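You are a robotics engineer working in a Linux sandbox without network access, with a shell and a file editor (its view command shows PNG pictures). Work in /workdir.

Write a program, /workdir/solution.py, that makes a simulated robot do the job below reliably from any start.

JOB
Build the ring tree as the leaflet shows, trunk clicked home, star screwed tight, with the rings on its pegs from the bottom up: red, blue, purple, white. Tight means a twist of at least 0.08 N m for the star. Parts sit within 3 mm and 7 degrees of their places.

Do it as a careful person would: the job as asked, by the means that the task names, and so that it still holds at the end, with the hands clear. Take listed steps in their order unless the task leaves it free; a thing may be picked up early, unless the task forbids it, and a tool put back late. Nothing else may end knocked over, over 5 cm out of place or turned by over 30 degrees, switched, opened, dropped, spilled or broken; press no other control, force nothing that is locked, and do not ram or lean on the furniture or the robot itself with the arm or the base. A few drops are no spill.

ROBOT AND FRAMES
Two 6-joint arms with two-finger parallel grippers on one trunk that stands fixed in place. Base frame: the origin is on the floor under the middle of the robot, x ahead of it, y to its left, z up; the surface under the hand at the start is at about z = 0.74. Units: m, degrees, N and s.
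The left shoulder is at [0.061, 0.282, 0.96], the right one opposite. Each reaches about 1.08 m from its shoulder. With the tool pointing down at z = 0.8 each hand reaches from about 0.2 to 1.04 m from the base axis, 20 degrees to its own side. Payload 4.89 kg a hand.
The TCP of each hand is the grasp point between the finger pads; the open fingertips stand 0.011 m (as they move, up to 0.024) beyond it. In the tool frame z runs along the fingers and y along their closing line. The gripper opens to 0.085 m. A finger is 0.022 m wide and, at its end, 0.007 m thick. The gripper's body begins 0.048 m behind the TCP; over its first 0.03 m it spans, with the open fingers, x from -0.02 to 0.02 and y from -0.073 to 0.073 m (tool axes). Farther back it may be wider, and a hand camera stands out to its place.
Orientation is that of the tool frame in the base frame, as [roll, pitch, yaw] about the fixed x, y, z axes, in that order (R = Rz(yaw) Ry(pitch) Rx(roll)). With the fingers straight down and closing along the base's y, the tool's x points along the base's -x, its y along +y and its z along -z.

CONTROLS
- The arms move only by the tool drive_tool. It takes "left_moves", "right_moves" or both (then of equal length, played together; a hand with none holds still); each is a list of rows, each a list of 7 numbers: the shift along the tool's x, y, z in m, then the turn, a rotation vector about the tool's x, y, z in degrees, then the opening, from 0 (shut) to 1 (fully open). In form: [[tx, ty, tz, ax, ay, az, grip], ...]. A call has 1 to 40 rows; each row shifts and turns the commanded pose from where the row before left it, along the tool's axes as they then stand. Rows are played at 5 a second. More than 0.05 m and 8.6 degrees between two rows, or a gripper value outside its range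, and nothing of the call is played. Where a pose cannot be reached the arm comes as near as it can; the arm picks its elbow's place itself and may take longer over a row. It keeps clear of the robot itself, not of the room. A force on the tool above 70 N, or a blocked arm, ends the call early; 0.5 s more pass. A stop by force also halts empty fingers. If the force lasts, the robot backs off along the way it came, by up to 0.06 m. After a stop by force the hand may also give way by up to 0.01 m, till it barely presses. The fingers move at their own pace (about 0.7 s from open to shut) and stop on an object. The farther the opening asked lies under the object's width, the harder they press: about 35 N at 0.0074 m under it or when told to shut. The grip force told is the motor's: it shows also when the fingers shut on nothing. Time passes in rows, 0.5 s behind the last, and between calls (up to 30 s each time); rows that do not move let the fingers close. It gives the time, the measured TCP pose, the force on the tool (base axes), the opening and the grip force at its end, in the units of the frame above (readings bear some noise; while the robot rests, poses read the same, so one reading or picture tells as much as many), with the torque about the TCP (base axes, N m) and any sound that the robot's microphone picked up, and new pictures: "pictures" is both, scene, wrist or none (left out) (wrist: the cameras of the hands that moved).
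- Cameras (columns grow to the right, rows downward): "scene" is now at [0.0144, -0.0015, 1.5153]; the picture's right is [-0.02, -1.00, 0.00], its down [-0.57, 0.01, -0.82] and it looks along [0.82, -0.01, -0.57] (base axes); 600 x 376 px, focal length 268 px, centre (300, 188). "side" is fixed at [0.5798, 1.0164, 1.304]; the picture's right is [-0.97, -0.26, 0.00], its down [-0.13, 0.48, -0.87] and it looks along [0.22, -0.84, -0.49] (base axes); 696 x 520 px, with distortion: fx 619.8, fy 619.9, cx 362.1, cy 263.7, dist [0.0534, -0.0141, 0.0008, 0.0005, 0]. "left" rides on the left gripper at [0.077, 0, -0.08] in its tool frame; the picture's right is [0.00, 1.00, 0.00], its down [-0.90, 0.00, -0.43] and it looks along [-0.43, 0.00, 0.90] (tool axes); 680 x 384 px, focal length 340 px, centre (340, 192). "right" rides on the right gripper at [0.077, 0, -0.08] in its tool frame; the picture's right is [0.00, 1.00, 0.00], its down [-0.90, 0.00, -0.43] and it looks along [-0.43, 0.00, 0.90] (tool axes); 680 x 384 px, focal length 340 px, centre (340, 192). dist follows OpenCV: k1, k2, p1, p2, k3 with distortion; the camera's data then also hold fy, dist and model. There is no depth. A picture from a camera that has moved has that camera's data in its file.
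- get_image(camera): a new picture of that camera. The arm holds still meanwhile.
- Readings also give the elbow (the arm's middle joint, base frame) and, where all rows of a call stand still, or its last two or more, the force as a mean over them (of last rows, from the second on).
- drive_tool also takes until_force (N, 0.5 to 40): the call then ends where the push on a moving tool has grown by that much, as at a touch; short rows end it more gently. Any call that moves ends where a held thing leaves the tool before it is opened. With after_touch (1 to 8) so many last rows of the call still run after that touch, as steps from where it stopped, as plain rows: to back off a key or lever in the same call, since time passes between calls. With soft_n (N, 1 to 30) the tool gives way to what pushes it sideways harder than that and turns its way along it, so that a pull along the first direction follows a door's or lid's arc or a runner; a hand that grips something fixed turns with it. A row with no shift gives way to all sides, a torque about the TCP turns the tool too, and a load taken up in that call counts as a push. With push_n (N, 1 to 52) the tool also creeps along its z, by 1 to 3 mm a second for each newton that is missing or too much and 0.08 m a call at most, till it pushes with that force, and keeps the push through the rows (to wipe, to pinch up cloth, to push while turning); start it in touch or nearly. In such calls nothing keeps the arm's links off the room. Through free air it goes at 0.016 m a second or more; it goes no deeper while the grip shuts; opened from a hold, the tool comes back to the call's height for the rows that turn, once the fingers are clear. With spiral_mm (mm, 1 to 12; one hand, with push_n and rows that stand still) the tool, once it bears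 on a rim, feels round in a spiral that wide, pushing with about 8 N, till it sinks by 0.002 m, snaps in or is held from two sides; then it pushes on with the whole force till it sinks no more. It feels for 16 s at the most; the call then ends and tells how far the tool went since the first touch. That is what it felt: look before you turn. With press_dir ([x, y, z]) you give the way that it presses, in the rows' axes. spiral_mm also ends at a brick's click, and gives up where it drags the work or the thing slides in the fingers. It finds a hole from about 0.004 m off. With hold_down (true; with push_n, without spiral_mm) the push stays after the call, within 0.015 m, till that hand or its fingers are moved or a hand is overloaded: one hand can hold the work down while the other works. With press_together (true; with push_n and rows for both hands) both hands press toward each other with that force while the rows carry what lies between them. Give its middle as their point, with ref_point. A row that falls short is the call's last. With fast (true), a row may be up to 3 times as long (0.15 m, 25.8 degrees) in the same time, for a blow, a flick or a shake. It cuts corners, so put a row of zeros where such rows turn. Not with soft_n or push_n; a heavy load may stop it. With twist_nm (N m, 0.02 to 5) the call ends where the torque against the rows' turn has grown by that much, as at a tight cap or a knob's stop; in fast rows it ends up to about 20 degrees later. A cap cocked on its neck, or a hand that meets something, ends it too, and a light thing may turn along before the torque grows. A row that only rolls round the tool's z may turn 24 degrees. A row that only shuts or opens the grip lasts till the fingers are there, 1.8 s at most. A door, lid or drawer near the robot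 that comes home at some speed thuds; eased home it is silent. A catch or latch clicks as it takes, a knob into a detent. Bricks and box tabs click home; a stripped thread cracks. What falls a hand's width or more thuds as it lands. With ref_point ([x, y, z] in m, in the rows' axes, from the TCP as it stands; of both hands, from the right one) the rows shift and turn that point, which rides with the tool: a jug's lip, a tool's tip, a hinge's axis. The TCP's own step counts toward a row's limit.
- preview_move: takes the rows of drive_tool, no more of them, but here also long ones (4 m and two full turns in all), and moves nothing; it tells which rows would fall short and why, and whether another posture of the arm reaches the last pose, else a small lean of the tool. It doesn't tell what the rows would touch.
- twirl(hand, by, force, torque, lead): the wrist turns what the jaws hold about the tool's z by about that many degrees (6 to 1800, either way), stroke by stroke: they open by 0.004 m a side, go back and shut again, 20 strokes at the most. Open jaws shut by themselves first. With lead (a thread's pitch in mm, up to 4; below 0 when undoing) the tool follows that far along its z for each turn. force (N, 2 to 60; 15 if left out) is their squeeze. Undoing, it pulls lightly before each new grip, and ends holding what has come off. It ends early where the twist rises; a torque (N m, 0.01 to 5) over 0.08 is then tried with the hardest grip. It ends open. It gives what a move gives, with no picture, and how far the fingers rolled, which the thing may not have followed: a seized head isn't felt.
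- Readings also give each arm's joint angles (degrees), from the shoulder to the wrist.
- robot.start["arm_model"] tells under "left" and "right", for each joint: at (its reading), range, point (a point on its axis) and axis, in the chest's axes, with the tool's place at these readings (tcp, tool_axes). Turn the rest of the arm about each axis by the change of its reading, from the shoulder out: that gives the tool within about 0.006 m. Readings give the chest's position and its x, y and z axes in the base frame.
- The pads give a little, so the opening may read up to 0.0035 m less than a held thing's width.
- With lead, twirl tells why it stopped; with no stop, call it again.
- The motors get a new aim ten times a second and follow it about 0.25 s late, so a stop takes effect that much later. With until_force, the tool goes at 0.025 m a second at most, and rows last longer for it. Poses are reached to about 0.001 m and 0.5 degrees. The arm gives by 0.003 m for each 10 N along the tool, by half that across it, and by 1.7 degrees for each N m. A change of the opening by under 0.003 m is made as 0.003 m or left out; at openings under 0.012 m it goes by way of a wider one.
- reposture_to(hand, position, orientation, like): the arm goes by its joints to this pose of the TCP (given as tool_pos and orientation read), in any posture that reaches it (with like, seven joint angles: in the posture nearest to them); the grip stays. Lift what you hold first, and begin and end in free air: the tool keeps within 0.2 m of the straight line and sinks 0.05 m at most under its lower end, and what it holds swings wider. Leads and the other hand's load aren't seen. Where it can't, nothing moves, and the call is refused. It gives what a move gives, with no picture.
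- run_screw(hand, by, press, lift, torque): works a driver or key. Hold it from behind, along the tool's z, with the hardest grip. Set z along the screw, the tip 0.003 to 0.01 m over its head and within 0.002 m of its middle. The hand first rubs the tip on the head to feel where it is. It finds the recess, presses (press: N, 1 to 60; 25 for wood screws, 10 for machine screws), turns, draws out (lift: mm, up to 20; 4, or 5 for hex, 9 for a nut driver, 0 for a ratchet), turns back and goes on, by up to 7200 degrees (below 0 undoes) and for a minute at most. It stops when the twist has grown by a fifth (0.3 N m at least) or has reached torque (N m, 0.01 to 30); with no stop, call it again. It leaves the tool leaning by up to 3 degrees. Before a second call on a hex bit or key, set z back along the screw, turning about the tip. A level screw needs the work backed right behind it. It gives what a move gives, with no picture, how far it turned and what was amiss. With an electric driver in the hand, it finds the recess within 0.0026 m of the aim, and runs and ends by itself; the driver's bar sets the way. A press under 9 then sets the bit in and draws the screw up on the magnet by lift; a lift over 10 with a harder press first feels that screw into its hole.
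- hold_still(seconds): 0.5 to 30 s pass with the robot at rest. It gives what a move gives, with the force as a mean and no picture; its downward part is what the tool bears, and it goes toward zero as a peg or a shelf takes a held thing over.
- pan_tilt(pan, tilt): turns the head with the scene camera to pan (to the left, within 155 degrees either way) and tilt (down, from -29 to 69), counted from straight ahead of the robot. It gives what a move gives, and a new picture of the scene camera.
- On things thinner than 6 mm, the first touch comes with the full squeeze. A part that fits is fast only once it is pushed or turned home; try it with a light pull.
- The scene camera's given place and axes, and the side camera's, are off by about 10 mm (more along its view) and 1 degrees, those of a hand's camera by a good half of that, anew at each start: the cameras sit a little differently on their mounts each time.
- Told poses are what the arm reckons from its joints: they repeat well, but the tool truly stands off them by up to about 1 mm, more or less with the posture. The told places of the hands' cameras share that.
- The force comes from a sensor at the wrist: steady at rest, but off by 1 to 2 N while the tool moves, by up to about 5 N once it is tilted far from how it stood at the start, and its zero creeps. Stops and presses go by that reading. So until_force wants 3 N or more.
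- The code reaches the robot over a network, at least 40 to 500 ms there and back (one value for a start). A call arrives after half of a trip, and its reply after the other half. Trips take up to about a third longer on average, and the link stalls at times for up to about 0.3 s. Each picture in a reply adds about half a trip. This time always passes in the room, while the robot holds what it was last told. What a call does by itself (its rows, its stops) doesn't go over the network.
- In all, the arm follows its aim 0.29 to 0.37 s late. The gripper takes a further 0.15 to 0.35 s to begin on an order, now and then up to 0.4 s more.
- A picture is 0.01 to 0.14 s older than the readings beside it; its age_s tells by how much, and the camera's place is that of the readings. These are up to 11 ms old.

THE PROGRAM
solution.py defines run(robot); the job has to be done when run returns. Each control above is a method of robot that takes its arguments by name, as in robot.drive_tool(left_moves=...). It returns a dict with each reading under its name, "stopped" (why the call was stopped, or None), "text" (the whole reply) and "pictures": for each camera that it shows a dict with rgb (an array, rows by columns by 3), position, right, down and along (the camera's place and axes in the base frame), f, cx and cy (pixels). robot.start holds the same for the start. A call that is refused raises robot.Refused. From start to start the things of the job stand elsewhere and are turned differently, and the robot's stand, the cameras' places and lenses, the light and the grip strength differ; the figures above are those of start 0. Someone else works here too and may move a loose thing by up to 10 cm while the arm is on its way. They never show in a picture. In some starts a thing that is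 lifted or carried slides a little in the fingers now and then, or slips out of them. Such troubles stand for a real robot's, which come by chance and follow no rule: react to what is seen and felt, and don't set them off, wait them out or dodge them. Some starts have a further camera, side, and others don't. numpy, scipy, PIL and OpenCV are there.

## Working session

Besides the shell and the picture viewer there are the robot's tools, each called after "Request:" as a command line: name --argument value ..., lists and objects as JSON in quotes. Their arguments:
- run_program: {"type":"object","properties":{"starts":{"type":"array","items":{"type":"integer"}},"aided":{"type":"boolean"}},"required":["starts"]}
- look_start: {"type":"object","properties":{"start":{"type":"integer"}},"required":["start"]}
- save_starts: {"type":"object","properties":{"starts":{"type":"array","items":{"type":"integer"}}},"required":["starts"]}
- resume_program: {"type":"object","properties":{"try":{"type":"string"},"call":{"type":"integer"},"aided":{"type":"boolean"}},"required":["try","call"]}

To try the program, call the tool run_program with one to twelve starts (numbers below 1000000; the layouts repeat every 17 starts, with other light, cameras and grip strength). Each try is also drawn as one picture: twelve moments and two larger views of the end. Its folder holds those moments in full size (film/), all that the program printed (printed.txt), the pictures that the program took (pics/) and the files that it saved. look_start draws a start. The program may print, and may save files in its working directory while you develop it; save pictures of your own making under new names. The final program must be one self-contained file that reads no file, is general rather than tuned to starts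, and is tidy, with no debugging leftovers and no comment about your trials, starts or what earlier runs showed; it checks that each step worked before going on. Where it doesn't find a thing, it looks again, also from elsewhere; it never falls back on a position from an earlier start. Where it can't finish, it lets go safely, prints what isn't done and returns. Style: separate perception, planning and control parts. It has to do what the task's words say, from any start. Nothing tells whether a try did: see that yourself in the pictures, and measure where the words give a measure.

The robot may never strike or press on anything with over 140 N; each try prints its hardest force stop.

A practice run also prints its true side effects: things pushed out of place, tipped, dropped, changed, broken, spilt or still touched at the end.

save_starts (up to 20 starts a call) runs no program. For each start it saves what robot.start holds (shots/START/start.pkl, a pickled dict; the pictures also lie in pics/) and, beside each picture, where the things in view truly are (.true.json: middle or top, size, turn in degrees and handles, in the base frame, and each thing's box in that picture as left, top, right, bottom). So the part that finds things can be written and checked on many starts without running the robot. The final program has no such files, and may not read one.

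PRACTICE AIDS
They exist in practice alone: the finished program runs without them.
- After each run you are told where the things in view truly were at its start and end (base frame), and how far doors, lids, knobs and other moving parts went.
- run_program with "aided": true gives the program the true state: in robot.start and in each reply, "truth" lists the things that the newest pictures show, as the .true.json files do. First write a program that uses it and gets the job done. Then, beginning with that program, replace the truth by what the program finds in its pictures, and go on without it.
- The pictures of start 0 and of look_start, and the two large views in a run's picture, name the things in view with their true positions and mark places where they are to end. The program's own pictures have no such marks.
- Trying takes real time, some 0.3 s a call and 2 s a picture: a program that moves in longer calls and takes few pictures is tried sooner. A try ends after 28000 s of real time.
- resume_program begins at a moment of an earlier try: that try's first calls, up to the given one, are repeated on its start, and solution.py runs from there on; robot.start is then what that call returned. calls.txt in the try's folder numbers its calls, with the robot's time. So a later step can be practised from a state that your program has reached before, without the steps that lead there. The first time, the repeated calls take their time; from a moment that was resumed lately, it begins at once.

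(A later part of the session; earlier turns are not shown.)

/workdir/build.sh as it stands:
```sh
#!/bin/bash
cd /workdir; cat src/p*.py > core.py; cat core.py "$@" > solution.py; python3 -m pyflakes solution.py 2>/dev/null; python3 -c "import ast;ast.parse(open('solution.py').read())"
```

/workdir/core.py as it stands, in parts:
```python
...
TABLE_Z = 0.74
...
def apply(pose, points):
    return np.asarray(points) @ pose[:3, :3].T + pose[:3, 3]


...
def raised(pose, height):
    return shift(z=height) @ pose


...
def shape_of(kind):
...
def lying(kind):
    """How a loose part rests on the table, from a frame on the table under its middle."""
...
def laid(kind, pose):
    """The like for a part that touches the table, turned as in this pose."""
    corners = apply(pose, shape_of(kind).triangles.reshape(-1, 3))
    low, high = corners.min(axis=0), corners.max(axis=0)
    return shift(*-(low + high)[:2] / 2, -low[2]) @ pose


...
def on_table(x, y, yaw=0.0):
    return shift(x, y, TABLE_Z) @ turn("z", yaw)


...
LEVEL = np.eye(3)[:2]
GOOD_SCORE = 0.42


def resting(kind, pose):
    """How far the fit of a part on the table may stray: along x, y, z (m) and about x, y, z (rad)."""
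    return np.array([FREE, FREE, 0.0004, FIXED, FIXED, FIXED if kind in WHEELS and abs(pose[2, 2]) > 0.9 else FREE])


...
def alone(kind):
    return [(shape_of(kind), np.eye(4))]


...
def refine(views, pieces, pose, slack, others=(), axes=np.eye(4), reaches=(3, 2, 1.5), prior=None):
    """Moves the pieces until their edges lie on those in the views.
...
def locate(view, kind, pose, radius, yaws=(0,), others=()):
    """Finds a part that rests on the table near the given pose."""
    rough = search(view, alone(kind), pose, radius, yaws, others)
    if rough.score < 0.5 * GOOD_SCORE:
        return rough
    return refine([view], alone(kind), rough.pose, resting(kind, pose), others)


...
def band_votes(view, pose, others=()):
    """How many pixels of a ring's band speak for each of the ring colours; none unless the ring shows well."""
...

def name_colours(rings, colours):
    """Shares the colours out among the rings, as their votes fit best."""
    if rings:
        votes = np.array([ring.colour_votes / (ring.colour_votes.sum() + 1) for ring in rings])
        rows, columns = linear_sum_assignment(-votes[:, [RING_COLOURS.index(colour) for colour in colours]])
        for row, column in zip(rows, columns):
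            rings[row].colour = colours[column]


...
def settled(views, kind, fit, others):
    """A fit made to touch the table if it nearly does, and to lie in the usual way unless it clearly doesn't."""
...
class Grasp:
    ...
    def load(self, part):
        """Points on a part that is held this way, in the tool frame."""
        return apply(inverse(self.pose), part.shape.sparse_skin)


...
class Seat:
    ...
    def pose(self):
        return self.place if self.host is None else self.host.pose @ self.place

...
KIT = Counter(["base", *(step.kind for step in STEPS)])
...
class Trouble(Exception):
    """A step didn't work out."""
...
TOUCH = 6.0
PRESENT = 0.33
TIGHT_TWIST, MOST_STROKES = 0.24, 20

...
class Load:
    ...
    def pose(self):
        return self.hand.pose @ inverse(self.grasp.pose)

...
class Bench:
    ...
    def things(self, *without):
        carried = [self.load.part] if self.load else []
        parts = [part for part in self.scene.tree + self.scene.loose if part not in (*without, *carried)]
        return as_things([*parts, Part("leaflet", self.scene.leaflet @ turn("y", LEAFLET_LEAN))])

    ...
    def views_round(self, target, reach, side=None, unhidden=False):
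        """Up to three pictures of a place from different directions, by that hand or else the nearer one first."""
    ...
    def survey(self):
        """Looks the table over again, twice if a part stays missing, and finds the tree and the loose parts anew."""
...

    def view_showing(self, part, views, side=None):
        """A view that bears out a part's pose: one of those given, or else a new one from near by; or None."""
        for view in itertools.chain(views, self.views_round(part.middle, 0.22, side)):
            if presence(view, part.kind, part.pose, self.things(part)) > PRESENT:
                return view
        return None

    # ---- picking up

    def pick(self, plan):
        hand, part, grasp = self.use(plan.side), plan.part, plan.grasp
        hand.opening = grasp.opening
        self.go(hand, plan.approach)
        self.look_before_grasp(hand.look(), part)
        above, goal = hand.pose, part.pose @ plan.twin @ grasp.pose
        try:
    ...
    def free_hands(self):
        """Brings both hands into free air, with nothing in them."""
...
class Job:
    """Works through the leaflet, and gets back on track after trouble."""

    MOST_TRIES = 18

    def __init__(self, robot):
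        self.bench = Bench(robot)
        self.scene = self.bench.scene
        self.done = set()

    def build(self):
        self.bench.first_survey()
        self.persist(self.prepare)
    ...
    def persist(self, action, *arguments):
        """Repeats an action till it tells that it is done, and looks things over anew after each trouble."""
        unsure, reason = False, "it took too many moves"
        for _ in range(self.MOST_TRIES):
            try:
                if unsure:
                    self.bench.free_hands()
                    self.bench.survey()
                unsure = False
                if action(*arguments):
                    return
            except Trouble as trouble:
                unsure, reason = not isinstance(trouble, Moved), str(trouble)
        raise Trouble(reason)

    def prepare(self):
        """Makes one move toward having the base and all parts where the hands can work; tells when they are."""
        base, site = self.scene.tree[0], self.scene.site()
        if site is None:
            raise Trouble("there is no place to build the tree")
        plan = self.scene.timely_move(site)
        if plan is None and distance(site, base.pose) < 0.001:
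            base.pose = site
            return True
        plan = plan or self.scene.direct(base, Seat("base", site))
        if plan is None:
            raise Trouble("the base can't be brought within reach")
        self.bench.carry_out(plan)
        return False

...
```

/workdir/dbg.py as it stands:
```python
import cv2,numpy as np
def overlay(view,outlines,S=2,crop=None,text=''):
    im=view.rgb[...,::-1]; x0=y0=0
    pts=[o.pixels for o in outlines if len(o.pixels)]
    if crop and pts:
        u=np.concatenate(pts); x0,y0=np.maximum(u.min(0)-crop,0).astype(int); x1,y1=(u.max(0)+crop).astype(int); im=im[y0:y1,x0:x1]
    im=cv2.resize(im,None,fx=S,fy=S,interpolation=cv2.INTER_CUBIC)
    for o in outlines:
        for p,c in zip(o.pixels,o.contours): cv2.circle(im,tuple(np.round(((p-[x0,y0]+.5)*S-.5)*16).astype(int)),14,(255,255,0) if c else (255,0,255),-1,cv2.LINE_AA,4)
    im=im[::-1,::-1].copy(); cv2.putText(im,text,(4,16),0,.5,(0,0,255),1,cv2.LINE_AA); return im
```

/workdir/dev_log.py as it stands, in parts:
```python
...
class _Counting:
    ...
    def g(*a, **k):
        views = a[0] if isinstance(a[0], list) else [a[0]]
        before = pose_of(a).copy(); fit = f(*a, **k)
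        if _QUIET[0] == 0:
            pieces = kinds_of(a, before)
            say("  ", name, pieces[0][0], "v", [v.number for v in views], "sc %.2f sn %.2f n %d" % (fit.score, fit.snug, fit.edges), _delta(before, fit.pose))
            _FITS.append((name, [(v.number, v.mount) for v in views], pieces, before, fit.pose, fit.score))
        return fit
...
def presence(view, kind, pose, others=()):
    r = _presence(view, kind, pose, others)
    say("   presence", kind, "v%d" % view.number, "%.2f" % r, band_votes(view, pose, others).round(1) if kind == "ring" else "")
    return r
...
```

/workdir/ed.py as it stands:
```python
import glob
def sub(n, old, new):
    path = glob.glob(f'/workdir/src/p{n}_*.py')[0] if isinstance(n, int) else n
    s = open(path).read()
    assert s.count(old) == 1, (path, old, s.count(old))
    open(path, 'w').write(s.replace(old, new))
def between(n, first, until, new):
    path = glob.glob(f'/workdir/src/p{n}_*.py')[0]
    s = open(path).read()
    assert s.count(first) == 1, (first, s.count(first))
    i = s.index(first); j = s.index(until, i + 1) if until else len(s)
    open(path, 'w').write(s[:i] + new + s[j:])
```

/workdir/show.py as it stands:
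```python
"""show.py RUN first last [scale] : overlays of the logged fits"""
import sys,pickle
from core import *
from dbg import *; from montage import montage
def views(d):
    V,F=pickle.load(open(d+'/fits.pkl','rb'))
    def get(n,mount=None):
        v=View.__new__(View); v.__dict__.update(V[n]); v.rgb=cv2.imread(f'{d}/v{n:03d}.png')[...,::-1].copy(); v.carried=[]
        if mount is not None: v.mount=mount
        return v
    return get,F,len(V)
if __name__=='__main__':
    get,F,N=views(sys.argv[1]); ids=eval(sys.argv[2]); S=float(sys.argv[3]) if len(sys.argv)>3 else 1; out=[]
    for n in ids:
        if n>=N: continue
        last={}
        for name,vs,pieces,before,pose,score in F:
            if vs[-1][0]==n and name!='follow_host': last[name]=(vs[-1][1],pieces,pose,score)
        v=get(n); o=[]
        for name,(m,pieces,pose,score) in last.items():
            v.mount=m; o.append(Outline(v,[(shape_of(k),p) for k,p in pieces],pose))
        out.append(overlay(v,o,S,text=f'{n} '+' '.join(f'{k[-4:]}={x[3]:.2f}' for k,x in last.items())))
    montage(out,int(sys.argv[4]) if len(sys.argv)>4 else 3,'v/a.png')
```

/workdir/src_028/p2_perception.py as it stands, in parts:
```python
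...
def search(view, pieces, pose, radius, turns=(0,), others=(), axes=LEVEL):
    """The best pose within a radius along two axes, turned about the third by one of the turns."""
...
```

```bash
cd /workdir; python3 - <<'E'
import pickle,numpy as np
R=pickle.load(open('/tmp/r027.pkl','rb'))+pickle.load(open('/tmp/r028.pkl','rb'))
E=[r for r in R if not r[4]]
print([(r[2],round(r[7],2),round(float(r[9]),2)) for r in sorted(E,key=lambda r:-r[9])[:8]])
# inspection: best votes per ring
import collections
B=collections.defaultdict(list)
for r in R:
    if r[5] and r[7]>.33: B[r[0],r[2],r[3]].append(r[8])
for c in ('red','blue','purple','white'): print(c,np.sort([max(v) for k,v in B.items() if k[1]==c]).round(1))
E
grep -h "presence ring" runs/028_start5[24]/log.txt | cut -c1-90 | head -36
```

```text
[('blue', 0.5, 0.03), ('red', 0.0, 0.0), ('blue', 0.53, 0.0), ('blue', 0.46, 0.0), ('purple', 0.0, 0.0), ('purple', 0.04, 0.0), ('white', 0.04, 0.0), ('white', -0.01, 0.0)]
red [0.  0.1 0.3 0.4 0.7 0.9 1.1 1.1 1.1 1.1 1.3 1.3 1.3 1.3 1.3 1.4 1.4 1.5
 1.5 1.6 1.6 1.6 1.6 1.7 1.7 1.7 1.7 1.8 1.9 2. ]
blue [1.  1.  1.1 1.1 1.1 1.1 1.2 1.3 1.4 1.5 1.7 1.8 1.9 1.9 1.9 1.9 2.1 2.1
 2.1 2.1 2.2 2.2 2.2 2.4 2.4 2.5 2.5 2.6 2.6]
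purple [2.5 2.5 2.5 2.7 2.8 2.8 2.8 2.8 2.8 2.8 2.8 2.9 2.9 2.9 2.9 3.  3.  3.1
 3.1 3.2 3.2 3.3 3.3 3.3 3.3 3.4 3.4 3.4 3.5 3.5 3.5]
white [0.  0.1 2.  3.  3.5 4.  4.3 4.4 4.4 4.4 4.4 4.4 4.5 4.5 4.5 4.5 4.5 4.5
 4.6 4.6 4.7 4.7 4.7 4.7 4.7 4.7 4.7 4.8 4.8 4.8 4.8 4.8]
 293.9    presence ring v33 0.91 [13.7  0.   0.   0.2]
 319.4    presence ring v36 0.62 [6.2 0.  0.  0. ]
 329.0    presence ring v38 0.76 [10.5  0.   0.   0. ]
 350.8    presence ring v41 0.52 [3.  0.  0.  0.1]
 462.1    presence ring v53 0.86 [0.  9.5 0.  0.4]
 483.6    presence ring v56 0.72 [0.  2.9 0.  0.4]
 492.6    presence ring v58 0.82 [0.  8.5 0.  0.9]
 519.1    presence ring v62 0.73 [0.  3.1 0.  0.3]
 645.7    presence ring v75 0.82 [ 0.   0.  10.1  0.2]
 667.6    presence ring v78 0.69 [0.  0.  3.1 0.4]
 676.1    presence ring v80 0.86 [0.  0.  9.3 0.7]
 701.0    presence ring v83 0.68 [0.  0.  3.6 0. ]
 802.4    presence ring v95 0.78 [ 0.   0.   0.  10.7]
 825.5    presence ring v98 0.68 [0.  0.  0.  3.6]
 835.1    presence ring v100 0.83 [ 0.   0.   0.  11.1]
 858.5    presence ring v103 0.72 [0.  0.  0.  3.8]
1255.2    presence ring v127 0.58 [1.3 0.  0.  0. ]
1255.2    presence ring v127 0.59 [1.8 0.  0.  0.1]
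1255.2    presence ring v127 0.72 [0.  1.  0.  0.4]
1255.2    presence ring v127 0.64 [0.  1.5 0.  0. ]
1255.2    presence ring v127 0.68 [0.1 0.  2.9 0.2]
1255.2    presence ring v127 0.68 [0.  0.  2.8 0.2]
1255.2    presence ring v127 0.12 [0. 0. 0. 0.]
1255.2    presence ring v128 0.00 [0. 0. 0. 0.]
1255.2    presence ring v129 0.79 [0.  0.  0.  4.8]
1255.2    presence ring v127 0.74 [0.  0.  0.  4.3]
 314.5    presence ring v35 0.84 [9.4 0.  0.  0. ]
 342.4    presence ring v38 0.49 [1.9 0.  0.  0. ]
 361.5    presence ring v40 0.78 [18.2  0.   0.   0. ]
 392.3    presence ring v45 0.55 [8.9 0.  0.  0. ]
 540.8    presence ring v59 0.84 [ 0.  14.1  0.   1. ]
 567.8    presence ring v62 0.76 [0.  7.8 0.  0. ]
 578.4    presence ring v64 0.74 [ 0.  11.8  0.   0.8]
 602.9    presence ring v67 0.63 [0.  4.7 0.  0.1]
 730.0    presence ring v79 0.80 [0.1 0.  6.4 2.3]
 756.1    presence ring v82 0.59 [0.  0.  2.1 1. ]
```

```bash
cd /workdir; python3 - <<'E'
from ed import *
sub(2, '''def name_colours(''', '''def bears_out(view, part, others=()):
    """Whether a view shows a part at its pose. A bare peg looks much like a ring, but for the coloured band."""
    return presence(view, part.kind, part.pose, others) > PRESENT and (
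        part.kind != "ring" or band_votes(view, part.pose, others).sum() > 0.3)


def name_colours(''')
sub(2, "GOOD_SCORE = 0.42\n", "PRESENT, GOOD_SCORE = 0.33, 0.42\n")
sub(6, "PRESENT = 0.33\n", "")
between(6, "        for view in itertools.chain(views, self.views_round(part.middle, 0.22, side)):", "    # ---- picking up", '''        near = self.views_round(part.middle, 0.22, side, unhidden=part.kind == "ring")
        return next((view for view in itertools.chain(views, near) if bears_out(view, part, self.things(part))), None)

''')
sub(7, "    MOST_TRIES = 18\n", "    MOST_TRIES, MOST_REPEATS = 18, 6\n")
between(7, '        unsure, reason = False', '    def prepare', '''        unsure, reasons = False, ["it took too many moves"]
        for _ in range(self.MOST_TRIES):
            try:
                if unsure:
                    self.bench.free_hands()
                    self.bench.survey()
                unsure = False
                if action(*arguments):
                    return
            except Trouble as trouble:
                unsure = not isinstance(trouble, Moved)
                reasons.append(str(trouble))
                if unsure and reasons[-self.MOST_REPEATS:].count(str(trouble)) == self.MOST_REPEATS:
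                    break
        raise Trouble(reasons[-1])

''')
E
./build.sh dev_log.py; grep -n "in the way\|missed the" -B7 -A3 runs/028_start59/log.txt | cut -c1-230
```

```text
30- 155.5    play l 11 {'until_force': 6.0} stop: None off [0.4 0.2 1.2] z 0.0446 F [-1.  -0.5 -7.5] Tz 0.040 j6 12 w 0.048 
31- 157.9    play l 2 {} stop: None off [0.1 0.2 1.3] z 0.0447 F [-0.1 -0.1  0.2] Tz 0.000 j6 12 w 0.0655 
32- 160.4 PICK trunk [ 0.539 -0.112] left tilt 45 cam low at [-0.02 -0.    0.1 ] cost 0.4 to base call 50
33- 171.0    look l v20 call 52 d(mm)=[ 0.2 -0.4 -0. ] r=[0.2 0.  0.2] re [ 0.4 -0.6  0.3] w 0.0316
34- 171.0    locate trunk v [20] sc 0.88 sn 0.85 n 94 d(mm)=[-2.  -1.3 -0.1] r=[-0.  -0.   0.1]
35- 175.7    play l 11 {'until_force': 6.0} stop: row 8 (left hand): TOUCH off [ 0.2  0.3 10.1] z 0.0375 F [ 0.  -0.7  2.9] Tz 0.040 j6 -30 w 0.0316 
36- 177.1    play l 5 {'until_force': 6.0} stop: row 2 (left hand): TOUCH off [ 0.2  0.2 10.1] z 0.0375 F [-0.1 -0.8  2.8] Tz 0.040 j6 -30 w 0.0316 
37: 177.1 TROUBLE something is in the way to the trunk
38- 179.4 SURVEY call 55 doubted ['trunk']
39- 185.5    look l v21 call 57 d(mm)=[-0.4 -0.6  0.1] r=[ 0.1 -0.   0.1] re [0.8 0.1 0.2] w 0.0316
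40- 188.8    look l v22 call 59 d(mm)=[ 0.   0.7 -0.3] r=[ 0.  -0.2  0.4] re [0.8 0.1 0.5] w 0.0852
--
379-1055.1    look l v112 call 367 d(mm)=[ 0.3 -0.4 -0.1] r=[-0.2  0.1  0.1] re [0.7 0.  0.6] w 0.0413
380-1055.1    locate ring v [112] sc 0.91 sn 0.56 n 121 d(mm)=[-1.9 -0.7  0.1] r=[ 0. -0. -0.]
381-1060.3    play l 11 {'until_force': 6.0} stop: None off [0.  0.8 0.3] z 0.0300 F [-0.8  0.4  0.3] Tz 0.020 j6 14 w 0.0413 
382-1060.3    look l v113 call 369 d(mm)=[0.  0.6 0.5] r=[-0.2  0.1  0.1] re [0.7 0.2 0.4] w 0.0413
383-1060.3    presence ring v113 0.91 [ 0.   0.   0.  15.6]
384-1063.3    play l 2 {} stop: None off [ 0.7 -0.3  4.5] z 0.0347 F [0.6 1.7 9.1] Tz 0.030 j6 14 w 0.0108 
385-1065.6    play l 2 {} stop: None off [ 0.5 -0.4  3.8] z 0.0340 F [-0.7  0.   0.2] Tz 0.020 j6 14 w 0.0415 
386:1065.6 TROUBLE the fingers missed the white ring
387-1068.1 SURVEY call 372 doubted ['white ring']
388-1072.5    look l v114 call 374 d(mm)=[-0.1  0.3 -0.3] r=[ 0.  -0.   0.1] re [ 0.8 -0.1  0.6] w 0.0415
389-1075.7    look l v115 call 376 d(mm)=[-0.  -0.8  0.4] r=[-0.  -0.2  0.3] re [ 1.  -0.1  0.5] w 0.0848
```

```bash
cd /workdir; python3 show.py runs/028_start59 "[20,112,113]" 0.9 3; grep -n "PICK trunk\|PICK white\|HUNT" -A4 runs/028_start59/log.txt | cut -c1-200 | sed -n 6,40p
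```

```text
--
52: 231.6 HUNT ['trunk'] at [ 0.561 -0.158  0.748] v [29, 30, 31] ('trunk', array([ 0.561, -0.16 ,  0.747]), 'lean 90') None
53- 231.6 SURVEYED missing {}
54: 231.6 PICK trunk [ 0.561 -0.16 ] right tilt 45 cam low at [-0.02 -0.    0.1 ] cost 0.6 to base call 78
55- 240.4    look r v32 call 80 d(mm)=[-0.4  0.  -0.2] r=[-0.  -0.1  0. ] re [ 0.2 -1.3 -0.6] w 0.0316
56- 240.4    locate trunk v [32] sc 0.78 sn 0.90 n 98 d(mm)=[-0.9  0.5  0.1] r=[0.  0.  0.1]
57- 245.7    play r 11 {'until_force': 6.0} stop: None off [0.4 0.2 0.8] z 0.0282 F [-0.6  0.8  0.3] Tz 0.000 j6 80 w 0.0316 
58- 245.7    look r v33 call 82 d(mm)=[0.7 0.6 0.7] r=[ 0.  -0.1 -0.1] re [-0.1 -1.7 -0.5] w 0.0316
--
378:1049.5 PICK white ring [0.72  0.128] left tilt 15 cam low at [-0.004  0.     0.028] cost 0.3 to short bough call 365
379-1055.1    look l v112 call 367 d(mm)=[ 0.3 -0.4 -0.1] r=[-0.2  0.1  0.1] re [0.7 0.  0.6] w 0.0413
380-1055.1    locate ring v [112] sc 0.91 sn 0.56 n 121 d(mm)=[-1.9 -0.7  0.1] r=[ 0. -0. -0.]
381-1060.3    play l 11 {'until_force': 6.0} stop: None off [0.  0.8 0.3] z 0.0300 F [-0.8  0.4  0.3] Tz 0.020 j6 14 w 0.0413 
382-1060.3    look l v113 call 369 d(mm)=[0.  0.6 0.5] r=[-0.2  0.1  0.1] re [0.7 0.2 0.4] w 0.0413
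--
401:1123.2 HUNT ['ring'] at [0.728 0.128 0.75 ] v [122, 123, 124] ('ring', array([0.723, 0.124, 0.745]), 'lean 0') None
402-1123.2 SURVEYED missing {}
403:1123.2 PICK white ring [0.723 0.124] left tilt 0 cam low at [-0.     0.     0.026] cost 0.4 to short bough call 396
404-1137.3    look l v125 call 398 d(mm)=[ 0.2  0.2 -0.1] r=[-0.  -0.   0.3] re [ 0.6 -0.2  0.2] w 0.0413
405-1137.3    locate ring v [125] sc 0.89 sn 0.57 n 128 d(mm)=[-0.2 -0.3  0.2] r=[ 0. -0. -0.]
406-1142.7    play l 11 {'until_force': 6.0} stop: None off [0.2 0.3 0.6] z 0.0269 F [-0.1 -0.2  1.3] Tz -0.020 j6 37 w 0.0413 
407-1142.7    look l v126 call 400 d(mm)=[-0.   0.1  0.6] r=[-0.  -0.   0.3] re [0.9 0.  0.2] w 0.0413
--
423:1169.2 PICK white ring [ 0.732 -0.039] left tilt 0 cam low at [-0.     0.     0.026] cost 0.0 to short bough call 410
424-1174.3    look l v130 call 412 d(mm)=[-0.3 -0.9  1.3] r=[-0.1  0.3  0.3] re [ 0.8 -0.3  0.3] w 0.0415
425-1174.3    locate ring v [130] sc 0.90 sn 0.61 n 129 d(mm)=[-2.6 -0.6  0.1] r=[-0. -0.  0.]
426-1179.5    play l 11 {'until_force': 6.0} stop: None off [0.3 0.1 0.6] z 0.0276 F [0.2 0.1 0.9] Tz -0.020 j6 -5 w 0.0415 
427-1179.5    look l v131 call 414 d(mm)=[ 0.5 -0.2  0.2] r=[-0.  -0.1  0.2] re [0.6 0.1 0.6] w 0.0415
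```

View /workdir/v/a.png

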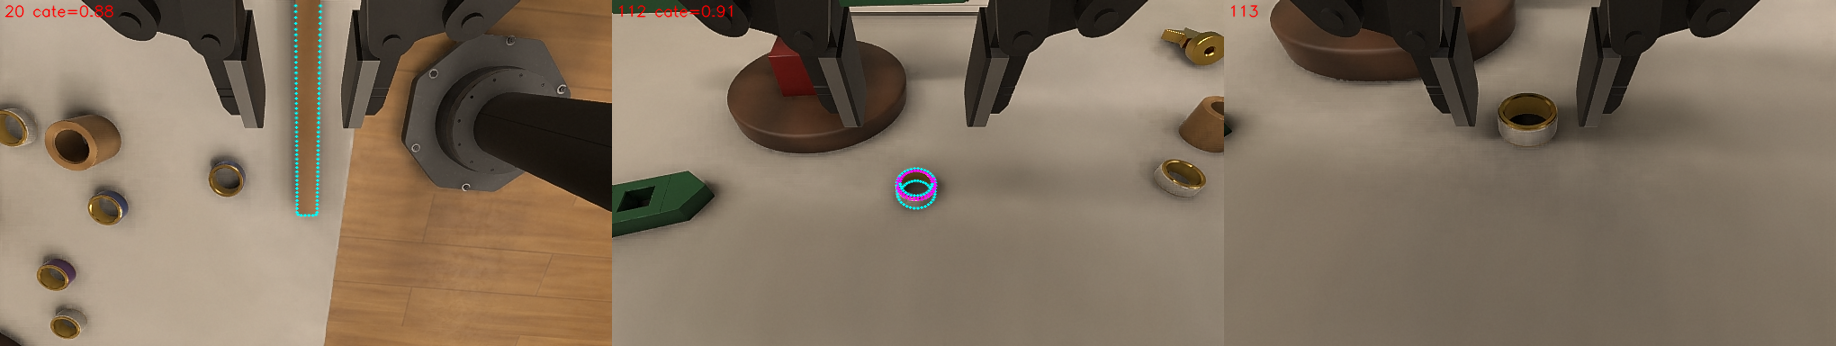

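```bash
cd /workdir; python3 - <<'E'
import glob,re,numpy as np
for d in sorted(glob.glob('runs/02[78]_*')):
    L=open(d+'/log.txt').read().split('\n'); out=[]
    for i,l in enumerate(L):
        m=re.search(r'PICK (\w+ ring) .* (left|right) tilt (\d+) .* at \[(.*?)\]',l)
        if m and int(m[3])<70:
            z0=float(m[4].split()[2])
            p=[x for x in L[i+1:i+8] if 'until_force' in x]; g=[x for x in L[i+1:i+9] if 'play' in x and ' 2 {}' in x]
            if p and g:
                z=float(re.search(r' z (\S+)',p[0])[1]); z2=float(re.search(r' z (\S+)',g[0])[1]); F=re.search(r'F \[(.*?)\]',g[0])[1].split()[2]
                out.append('%s%s:%+.1f%s'%(m[2][0],m[3],(z-z0)*1000,'(%+.1f,%s)'%((z2-z)*1000,F) if abs(z2-z)>.001 else ''))
    print(d[5:],' '.join(out))
E
grep -n '"ring"' -A4 src/p1_geometry.py | head -30; grep -n "def confirm" -A22 src/p2_perception.py
```

```text
027_start34 l28:+1.9(+1.5,3.5) r15:+1.5 l0:+3.1(-1.0,-0.5) l28:+1.2 l42:+0.9 l0:+3.8 l28:-0.1 r42:+1.9 l15:+1.6
027_start36 l0:+1.0 l0:+1.0 r28:+0.6 l55:+8.2 l42:+0.6 l0:+1.0 l0:+1.1 l15:+1.4 l55:+8.3 l28:+0.0(-1.3,0.1)
027_start38 l15:+0.7 r0:-0.7 r15:-0.1 r28:+0.1 l0:-0.6 l15:+1.1 l15:-0.5 l15:-1.1
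027_start41 l0:+1.4 l15:+0.9 r0:+0.5 l15:+0.9 r0:+1.3 l0:+2.3 l0:+0.3 l15:+0.4 l15:+0.1 l0:+0.2
027_start43 l0:-0.9 r15:+0.0 l15:-0.6 l15:+0.1 l0:-1.9 l28:-0.4 l0:-0.1 l0:-0.1
027_start46 r28:+0.6 l15:+0.4 r15:+0.5 l42:+0.6 r28:-0.3 l15:-0.2 r42:+1.0 r28:-0.7
027_start48 r0:+0.5 l15:+0.7 r15:+0.9 l0:+0.4 l15:+0.0 l0:+0.7 r55:+0.7 l42:+0.0 l0:+0.9
027_start49 l15:-1.2 l15:+0.2 l0:+0.2 l42:+2.3 l15:+0.2 l28:-1.6 l0:-0.6 l0:-0.1
028_start52 l15:+1.0 l0:+0.6 l0:+1.9 l0:+1.1 l0:+1.8 l0:+1.6 l0:+1.4 l0:+0.4
028_start53 l0:-0.2 l0:-0.1 l15:+0.8 l42:+1.4 l0:+0.4 l0:+1.1 l15:+0.3 l42:+0.8
028_start54 l0:+0.4 r28:-0.5 l28:+0.0 l15:+0.1 l0:-0.6 l0:+0.2 l15:+0.3 l0:-1.0
028_start56 l0:+1.1 l0:+1.3 l0:+0.4 l42:+0.1 l0:+1.1 l15:-0.2 l15:+0.1 l0:+0.3
028_start57 l15:+0.2 r28:+0.0 r15:+0.5 l15:-0.5 l0:+0.7 l28:+0.0 l0:+2.3 l15:+1.3
028_start59 l0:+1.1 r28:-0.5 l0:+0.3 l15:+1.3 l0:+1.1 l28:+0.5 l15:+2.0(+4.7,9.1) l0:+0.9 l0:+1.6
028_start61 r28:-1.0 r0:-0.2 r15:+0.1 r42:+0.6 l0:-0.2 l15:-0.2 r28:-0.6 r15:+0.0
028_start62 r15:+0.0 l15:-0.8 r0:-0.2 r15:+1.4 l28:-1.5 r15:+0.4 l15:-0.5 r0:+0.3
028_start64 l15:-0.9 l15:-0.3 l0:-0.2 l15:+0.6 l0:+0.8 l0:+0.5 l0:-0.2 l0:+0.2 l0:-0.5
028_start67 l28:-0.6 l0:-0.2 l15:+0.7 l15:+1.1 l0:+1.6 l55:-0.3 l15:+0.6 l0:-0.1
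180:WHEELS = ("bead", "ring")
181-RING_COLOURS = ("red", "blue", "purple", "white")
182-STAR_MIDDLE = 0.0384
183-
184-
--
224:    if kind == "ring":
225-        profile = [(0.0096, 0), (0.0117, 0), (0.0117, 0.0085), (0.0111, 0.01), (0.0096, 0.0097), (0.0096, 0)]
226-        return Shape(loft(circle(32), profile, ["gold", "band", "gold", "gold", "gold"]))
227-    return star_shape() if kind == "star" else bough_shape(kind)
228-
--
233:    count = {"base": 4, "trunk": 4, "bead": 24, "ring": 24}.get(kind, 2)
234-    turns = [turn("z", 360 * k / count) for k in range(count)]
235-    flip = shift(z=shape_of(kind).high[2]) @ turn("x", 180)
236-    return turns + [flip @ turned for turned in turns if flipped and kind in (*WHEELS, "top bough")]
237-
467:def confirm(views, part, others=()):
468-    """Fits a loose part to all the views that should show it, and scores it by them."""
469-    showing = [view for view in views if view.shows(part.middle)
470-               and Outline(view, alone(part.kind), part.pose, others, most=60).share > 0.55]
471-    if not showing:
472-        return replace(part, score=0.7 * part.score)
473-    pose = refine(showing, alone(part.kind), part.pose, resting(part.kind, part.pose), others).pose
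474-    if part.kind == "trunk":
475-        pose = stud_foremost(views, pose)
476-    scores = [Outline(view, alone(part.kind), pose, others, most=160).best_shift(0.005)[1] for view in showing]
477-    return replace(part, pose=pose, score=np.mean(scores) * (1 - 0.3 / len(showing)))
478-
479-
480-def find_parts(views, wanted, others=(), known=()):
481-    """The parts resting in their usual way that the views agree on; wanted tells how many there are of each kind."""
482-    candidates, found = [], []
483-    seen = [part for view in views for part in sightings(view, wanted, others)]
484-    for part in sorted(seen, key=lambda part: -part.score):
485-        if not any(part.kind == other.kind and distance(part.pose, other.pose) < 0.008 for other in candidates):
486-            candidates.append(part)
487-    confirmed = [confirm(views, part, others) for part in candidates]
488-    for part in sorted(confirmed, key=lambda part: (part.kind == "ring", -part.score)):
489-        room = sum(other.kind == part.kind for other in found) < wanted[part.kind]
```

```bash
cd /workdir; grep -n "def laid" -B12 -A22 src/p1_geometry.py; grep -n "resting(" src/*.py
```

```text
236-    return turns + [flip @ turned for turned in turns if flipped and kind in (*WHEELS, "top bough")]
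237-
238-
239-def lying(kind):
240-    """How a loose part rests on the table, from a frame on the table under its middle."""
241-    if kind == "trunk":
242-        return shift(-TRUNK_LENGTH / 2, 0, 0.007) @ turn("y", 90)
243-    if kind == "star":
244-        return shift(-0.03, 0, 0.0149) @ turn("y", 98.7) @ turn("z", 90)
245-    return np.eye(4)
246-
247-
248:def laid(kind, pose):
249-    """The like for a part that touches the table, turned as in this pose."""
250-    corners = apply(pose, shape_of(kind).triangles.reshape(-1, 3))
251-    low, high = corners.min(axis=0), corners.max(axis=0)
252-    return shift(*-(low + high)[:2] / 2, -low[2]) @ pose
253-
254-
255-def toppled(kind, pose):
256-    """Whether a part that should lie on its underside is far from doing so."""
257-    return kind not in ("trunk", "star") and min(lean(pose @ twin) for twin in symmetries(kind, flipped=True)) > 35
258-
259-
260-def on_table(x, y, yaw=0.0):
261-    return shift(x, y, TABLE_Z) @ turn("z", yaw)
262-
263-
264-@dataclass(eq=False)
265-class Part:
266-    kind: str
267-    pose: np.ndarray
268-    score: float = 0.0
269-    colour_votes: np.ndarray = field(default_factory=lambda: np.zeros(len(RING_COLOURS)))
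270-    colour: str = ""
src/p2_perception.py:13:def resting(kind, pose):
src/p2_perception.py:321:    return refine([view], alone(kind), rough.pose, resting(kind, pose), others)
src/p2_perception.py:473:    pose = refine(showing, alone(part.kind), part.pose, resting(part.kind, part.pose), others).pose
src/p2_perception.py:681:        slack = np.maximum(resting(kind, fit.pose), (0, 0, 0, 0.01, 0.01, 0))
src/p2_perception.py:687:    return likelier(refine(views, alone(kind), usual, resting(kind, usual), others, reaches=(4, 3, 2, 1.5)), fit)
```

```bash
cd /workdir; python3 - <<'E'
from ed import *
sub(1, '''def toppled(''', '''def settled(kind, pose):
    """The pose with the part right on the table, if it is nearly so."""
    height = apply(pose, shape_of(kind).triangles.reshape(-1, 3))[:, 2].min() - TABLE_Z
    return raised(pose, -height) if height < 0.005 else pose


def toppled(''')
sub(2, "rough = search(view, alone(kind), pose, radius, yaws, others)\n", "rough = search(view, alone(kind), settled(kind, pose), radius, yaws, others)\n")
sub(2, "    pose = refine(showing, alone(part.kind), part.pose, resting(part.kind, part.pose), others).pose\n", "    pose = settled(part.kind, part.pose)\n    pose = refine(showing, alone(part.kind), pose, resting(part.kind, pose), others).pose\n")
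E
./build.sh dev_log.py; python3 -c "
from core import *
for k in KIT: print(k, round((settled(k,on_table(0,0)@lying(k))-on_table(0,0)@lying(k))[2,3]*1000,2))"; awk 'length>120' core.py; sed -n 535,790p src/p2_perception.py
```

```text
        """A pose straight up or back from the tool's, with room to shut the fingers, and the gap on the way; or None."""
    step = 0.003
    xs = np.arange(np.median([part.middle[0] for part in parts]), 1.25, step)
    ys = np.arange(*ROOM_Y, 3 * step)
    grid = np.dstack([*np.meshgrid(xs, ys, indexing="ij"), np.full((len(xs), len(ys)), TABLE_Z)])
    lines = np.zeros(grid.shape[:2], np.float32)
    for view in views:
        light, pixels = np.ascontiguousarray(view.tint[..., 2]), view.project(grid)
        grooves = cv2.morphologyEx(light, cv2.MORPH_BLACKHAT, np.ones((7, 1)))
        pale = cv2.erode(light, np.ones((9, 9))) > 0.35
        lines = np.maximum(lines, ramp(sample(grooves * pale, pixels), 0.04, 0.1) * view.contains(pixels))
    lines = cv2.dilate(lines, np.ones((2, 1)))
    along = np.arange(-round(LEAFLET_WIDTH / 6 / step), round(LEAFLET_WIDTH / 6 / step) + 1)
    options = []
    for yaw in range(-20, 21):
        kernel = np.zeros((2 * len(along) + 1, len(along)), np.float32)
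        kernel[len(along) - np.round(3 * along * math.tan(math.radians(yaw))).astype(int), along - along[0]] = 1
        scores = cv2.filter2D(lines, -1, kernel / len(along), borderType=cv2.BORDER_CONSTANT)
        options += [(xs[i] - 0.1 * scores[i, j], xs[i], ys[j], yaw) for i, j in np.argwhere(scores > 0.75)]
    return on_table(*min(options)[1:]) if options else None


# ---- finding parts that have fallen, however they lie

VOXEL = 0.004
LEAST_MERIT = {"green": 1.1, "wood": 1.0, "gold": 0.75}
LOOKALIKES = {"green": ["green"], "wood": ["wood", "gold", "band", "red"], "gold": ["wood", "gold", "band", "red"]}


def paint_of(kind):
    return "green" if kind in BOUGH_LENGTHS else "wood" if kind in ("trunk", "bead") else "gold"


def is_long(kind):
    return kind == "trunk" or kind in BOUGH_LENGTHS


def silhouette(view, things, paints=None):
    """The pixels on or right beside the (shape, pose) things, or only their faces with those paints."""
    mask = np.zeros(view.rgb.shape[:2], np.uint8)
    for shape, pose in things:
        faces = shape.triangles if paints is None else shape.triangles[np.isin(shape.paints, paints)]
        for corners in np.clip(view.project(apply(pose, faces)), -1e4, 1e4).round().astype(np.int32):
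            cv2.fillConvexPoly(mask, corners, 1)
    return cv2.dilate(mask, np.ones((7, 7))) > 0


def evidence(view, paint, things):
    """For each pixel: 1 where a paint shows that no known thing accounts for, -1 where there is surely none, else 0."""
    painted = view.likeness[paint] * (1 - view.likeness["brown"] * silhouette(view, things, ["brown"])) > 0.45
    painted &= ~silhouette(view, things + view.riders, LOOKALIKES[paint] + ["plain", "hand"])
    painted = cv2.morphologyEx(painted.astype(np.uint8), cv2.MORPH_CLOSE, np.ones((7, 7)))
    _, labels = cv2.connectedComponents(cv2.dilate(painted, np.ones((3, 3))))
    background = np.isin(labels, np.r_[0, labels[0], labels[-1], labels[:, 0], labels[:, -1]])
    return (~background).astype(np.int8) - ((labels == 0) & ~silhouette(view, things + view.riders))


def stray_clouds(views, paint, things, low, high):
    """The clouds of points within a box at which the views agree on something unknown of a paint; the surest first."""
    grid = np.stack(np.meshgrid(*map(np.arange, low, high, [VOXEL] * 3), indexing="ij"), axis=-1)
    points = grid.reshape(-1, 3)
    votes, alive = np.zeros(len(points), int), np.arange(len(points))
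    for view in views:
        pixels = view.project(points[alive])
        inside = view.contains(pixels)
        columns, rows = pixels[inside].round().astype(int).T
        verdicts = evidence(view, paint, things)[rows, columns]
        votes[alive[inside]] += np.where(verdicts < 0, -3, verdicts)
        alive = alive[votes[alive] > -5]
    votes = np.where((votes > 1) | (points[:, 2] < TABLE_Z + 0.015), np.maximum(votes, 0), 0).reshape(grid.shape[:3])
    labels, count = ndimage.label(votes, np.ones((3, 3, 3)))
    weights = ndimage.sum_labels(votes ** 3, labels, np.arange(1, count + 1))
    regions = (labels == label for label in 1 + np.argsort(-weights)[:6])
    return [grid[region & (2 * votes >= votes[region].max())] for region in regions]


def axis_through(cloud):
    """The middle, direction and length of the longest straight bar that most of a cloud of points lies in."""
    ends = cloud[np.random.default_rng(0).integers(len(cloud), size=(200, 2))] + [(0, 0, 0), (1e-4, 0, 0)]
    bar = max((cloud[np.linalg.norm(np.cross(cloud - a, unit(b - a)), axis=1) < 0.016] for a, b in ends), key=len)
    middle = bar.mean(axis=0)
    axis = np.linalg.eigh((bar - middle).T @ (bar - middle))[1][:, -1]
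    first, last = np.percentile((bar - middle) @ axis, (0.5, 99.5))
    return middle + axis * (first + last) / 2, axis, last - first


def ways_to_lie(kind, cloud):
    """Poses in which a part might fill a cloud of points."""
    middles = [cloud.mean(axis=0)]
    if is_long(kind):
        middle, axis, length = axis_through(cloud)
        spare = abs(np.ptp(shape_of(kind).skin, axis=0).max() - length) / 2
        middles = [middle + along * axis for along in np.linspace(-spare, spare, 1 + 2 * round(spare / 0.03))]
        middles = middles if len(middles) > 1 else [middle]
        along = turn("z", bearing(axis)) @ turn("y", -math.degrees(math.asin(axis[2])))
        rolls = (0, 45) if kind == "trunk" else (0, 35, -35, 90, -90, 120, -120, 180)
        attitudes = [along @ turn("x", roll) @ lying(kind) for roll in rolls]
    elif kind == "star":
        tilts = [turn("y", tilt) @ turn("z", roll) for tilt, roll in ((0, 0), (99, 90), (76, 0), (70, 55))]
        attitudes = [turn("z", yaw) @ tilt for tilt in tilts for yaw in range(0, 360, 30)]
    else:
        tilted = [turn("z", yaw) @ turn("y", tilt) for tilt in (45, 90, 135) for yaw in range(0, 180, 30)]
        attitudes = [np.eye(4), *tilted]
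    return [shift(*(middle - apply(attitude, centre_of(alone(kind))))) @ attitude
            for middle in middles for attitude in attitudes]


def jiggled(views, kind, pose, others, reaches):
    """Tries ever smaller moves of a part in all directions, and follows those that all views like: (score, pose)."""
    pieces, scatter = alone(kind), np.random.default_rng(0)
    half = (shape_of(kind).high - shape_of(kind).low) / 2
    levers = np.maximum([max(half[1:]), max(half[::2]), max(half[:2])], 0.03)
    for reach in reaches:
        middle = apply(pose, centre_of(pieces))
        moves = scatter.normal(size=(500, 6)) * reach * scatter.random((500, 1)) ** 0.3
        moves[:, 3:] = (moves[:, 3:] / levers) @ pose[:3, :3].T
        scores = np.zeros(len(moves))
        for view in views:
            outline = Outline(view, pieces, pose, others, most=110)
            shifts = moves[:, :3] + np.cross(moves[:, 3:], (apply(pose, outline.points) - middle)[:, None])
            gap = np.clip(min(reach, 0.35 * half[1]) * view.focal / np.linalg.norm(middle - view.camera[:3, 3]), 2, 8)
            scores += outline.scores(shifts, gap) / len(views)
        best = np.argsort(-scores)[:8]
        pose = shift(*middle) @ twist(moves[best].mean(axis=0)) @ shift(*-middle) @ pose
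        pose = raised(pose, max(0.0, TABLE_Z + laid(kind, pose)[2, 3] - pose[2, 3]))
    return scores[best].mean(), pose


def fit_stray(views, kind, cloud, others):
    """The best fit of a part, lying in any way, to the views of a cloud of points."""
    poses = ways_to_lie(kind, cloud)
    for reaches, kept in (((0.009, 0.006), 8), ((0.007, 0.005, 0.003, 0.002, 0.001), 3)):
        results = sorted((jiggled(views, kind, pose, others, reaches) for pose in poses), key=lambda result: -result[0])
        poses = [pose for _, pose in results[:kept]]
    if kind in WHEELS:
        flat = on_table(*cloud.mean(axis=0)[:2])
        for pose, yaws in ((flat, (0,)), (flat @ laid(kind, turn("x", 90)), range(0, 360, 15))):
            poses += [search(view, alone(kind), pose, 0.015, yaws, others).pose for view in views]
    slack = np.array([FREE] * 5 + [FIXED if kind in WHEELS else FREE])
    fits = [refine(views, alone(kind), pose, slack, others, pose, (5, 4, 3, 2, 1.5)) for pose in poses]
    best = settled(views, kind, max(fits, key=lambda fit: fit.merit), others)
    return replace(best, pose=stud_foremost(views, best.pose)) if kind == "trunk" else best


def settled(views, kind, fit, others):
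    """A fit made to touch the table if it nearly does, and to lie in the usual way unless it clearly doesn't."""
    height = fit.pose[2, 3] - laid(kind, fit.pose)[2, 3] - TABLE_Z
    if height < 0.004:
        slack = np.maximum(resting(kind, fit.pose), (0, 0, 0, 0.01, 0.01, 0))
        fit = refine(views, alone(kind), fit.pose, slack, others, prior=raised(fit.pose, -height))
    frame = min((fit.pose @ twin @ inverse(lying(kind)) for twin in symmetries(kind, flipped=True)), key=lean)
    if height > 0.004 or lean(frame) > 12:
        return fit
    usual = on_table(*frame[:2, 3], bearing(frame[:3, 0])) @ lying(kind)
    return likelier(refine(views, alone(kind), usual, resting(kind, usual), others, reaches=(4, 3, 2, 1.5)), fit)


def identify(views, close, kinds, cloud, others):
    """The part of one of these kinds that some close views show at a cloud of points; or None."""
    fits = {}
    for kind in kinds:
        margin = np.array([0.14, 0.14, 0.05]) if is_long(kind) else 0.015
        low, high = np.maximum(cloud.min(axis=0) - margin, (0, -1, TABLE_Z + 0.002)), cloud.max(axis=0) + margin
        clouds = stray_clouds(views, paint_of(kind), others, low, high)[:3 if is_long(kind) else 1] or [cloud]
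        fits[kind] = fit_stray(close, kind, np.concatenate(clouds), others)
    kind, fit = max(fits.items(), key=lambda entry: entry[1].merit)
    sure = fit.merit > LEAST_MERIT[paint_of(kind)] and min(fit.score, fit.snug) > 0.28 and fit.share > 0.4
    return Part(kind, fit.pose, fit.score) if sure else None


def could_rest(part, others):
    """Whether a part touches the table or one of the others, and isn't one of them."""
    touching = part.skin[:, 2].min() < TABLE_Z + 0.004 or cKDTree(skins(others)).query(part.skin)[0].min() < 0.005
    return touching and all(np.linalg.norm(part.middle - other.middle) > 0.008 for other in others)


# ---- calibration of a hand's camera

@cache
def pad_shape(side):
    """The end of an open finger, with its rounded corners."""
    tip, corner = fingertip(FULL_OPENING) - 0.0003, 0.005
    arc = circle(24)[:7] * corner + (PAD_HALF_WIDTH - corner, tip - corner)
    section = np.vstack([arc, arc[::-1] * (-1, 1), [(-PAD_HALF_WIDTH, tip - 0.03), (PAD_HALF_WIDTH, tip - 0.03)]])
    low, high = sorted((side * FULL_OPENING / 2, side * (FULL_OPENING / 2 + 0.006)))
    return Shape(loft(section, [(0, low), (1, low), (1, high), (0, high)], "dark", turn("x", 90)))


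def pad_outline(view, side):
    """The edges at the tip and round the inner face of an open finger, which stand free in the picture."""
    outline = Outline(view, [(pad_shape(side), np.eye(4))], view.tool, with_hand=False)
    behind_tip = fingertip(FULL_OPENING) - outline.points[:, 2]
    inner_face = np.abs(outline.points[:, 1]) < FULL_OPENING / 2 + 1e-4
    outline.keep(outline.contours & (behind_tip < 0.022) & (inner_face | (behind_tip < 0.004)))
    return outline


def fit_mount(views, pad_matches, base_matches=(), base=np.eye(4), scale=1.0):
    """Sets the views' mount, and finds the base's pose, so that all matched edges agree."""
    start = views[0].mount

    def misses(values):
        errors = [np.r_[values[:3] / 0.02, values[3:6] / 0.01, values[6:] / 0.1] * 0.3]
        for matches, on_hand in ((base_matches, False), (pad_matches, True)):
            for view, (points, normals, pixels, weights) in matches:
                view.mount = start @ twist(values[:6])
                pose = view.tool if on_hand else base @ shift(*values[6:9]) @ turn("z", math.degrees(values[9]))
                errors.append(np.sum((view.project(apply(pose, points)) - pixels) * normals, axis=1) * np.sqrt(weights))
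        return np.concatenate(errors)

    best = least_squares(misses, np.zeros(10), loss="cauchy", f_scale=scale, x_scale="jac", max_nfev=25).x
    for view in views:
        view.mount = start @ twist(best[:6])
    return base @ shift(*best[6:9]) @ turn("z", math.degrees(best[9]))


def match_pads(views, reach):
    return [(view, pad_outline(view, side).match(view.tool, reach)) for view in views for side in (1, -1)]


def calibrate_on_fingers(views):
    """Roughly places the camera on the hand, from where the open fingers show."""
    matches = []
    for view, side in itertools.product(views, (1, -1)):
        outline = pad_outline(view, side)
        offset, score = outline.best_shift(0.014, view.camera[:3, :2].T)
        if score > GOOD_SCORE:
            pixels = view.project(apply(view.tool, outline.points) + offset)
            matches.append((view, (outline.points, outline.normals, pixels, score)))
    fit_mount(views, matches, scale=3.0)
    for reach in (4, 2):
        fit_mount(views, match_pads(views, reach), scale=reach / 3)
    return views[0].mount


def calibrate_on_base(views, base_poses):
    """Places the camera on the hand from views of the base, given its pose in each; also returns the base's fit."""
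    base, matches = base_poses[0], []
    for view, pose in zip(views, base_poses):
        pose = min((pose @ twin for twin in symmetries("base")), key=lambda other: angle_between(base, other))
        matches.append((view, Outline(view, alone("base"), pose).match(pose, 3)))
    for reach in (4, 2, 1.5):
        base = fit_mount(views, match_pads(views, reach), matches, base, reach / 3)
        matches = [(view, Outline(view, alone("base"), base).match(base, reach)) for view in views]
    return views[0].mount, judge(views, alone("base"), base)Traceback (most recent call last):
  File "<string>", line 3, in <module>
    for k in KIT: print(k, round((settled(k,on_table(0,0)@lying(k))-on_table(0,0)@lying(k))[2,3]*1000,2))
                                  ~~~~~~~^^^^^^^^^^^^^^^^^^^^^^^^^^
TypeError: settled() missing 2 required positional arguments: 'fit' and 'others'
```

```bash
cd /workdir; python3 - <<'E'
from ed import *
between(1, "def settled(", "def toppled(", '''def height_of(kind, pose):
    """How far a part's lowest point is over the table."""
    return pose[2, 3] - laid(kind, pose)[2, 3] - TABLE_Z


def grounded(kind, pose):
    """The pose with the part right on the table, if it is nearly so."""
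    return raised(pose, -height_of(kind, pose)) if height_of(kind, pose) < 0.005 else pose


''')
sub(2, "alone(kind), settled(kind, pose), radius", "alone(kind), grounded(kind, pose), radius")
sub(2, "pose = settled(part.kind, part.pose)", "pose = grounded(part.kind, part.pose)")
sub(2, "height = fit.pose[2, 3] - laid(kind, fit.pose)[2, 3] - TABLE_Z", "height = height_of(kind, fit.pose)")
sub(2, "max(0.0, TABLE_Z + laid(kind, pose)[2, 3] - pose[2, 3])", "max(0.0, -height_of(kind, pose))")
sub(3, '"""A pose straight up or back from the tool\'s, with room to shut the fingers, and the gap on the way; or None."""', '"""A pose up or back from the tool\'s, with room to shut the fingers, and the gap on the way there; or None."""')
E
./build.sh dev_log.py; python3 -c "
from core import *
for k in KIT: print(k, round((grounded(k,on_table(0,0)@lying(k))-on_table(0,0)@lying(k))[2,3]*1000,2))"; awk 'length>120' core.py; grep -oE "^(def|class) \w+" core.py | sort | uniq -d
```

```text
base 0.0
trunk 0.0
bead 0.0
longest bough 0.0
ring 0.0
long bough 0.0
medium bough 0.0
short bough 0.0
top bough 0.0
star 0.58
```

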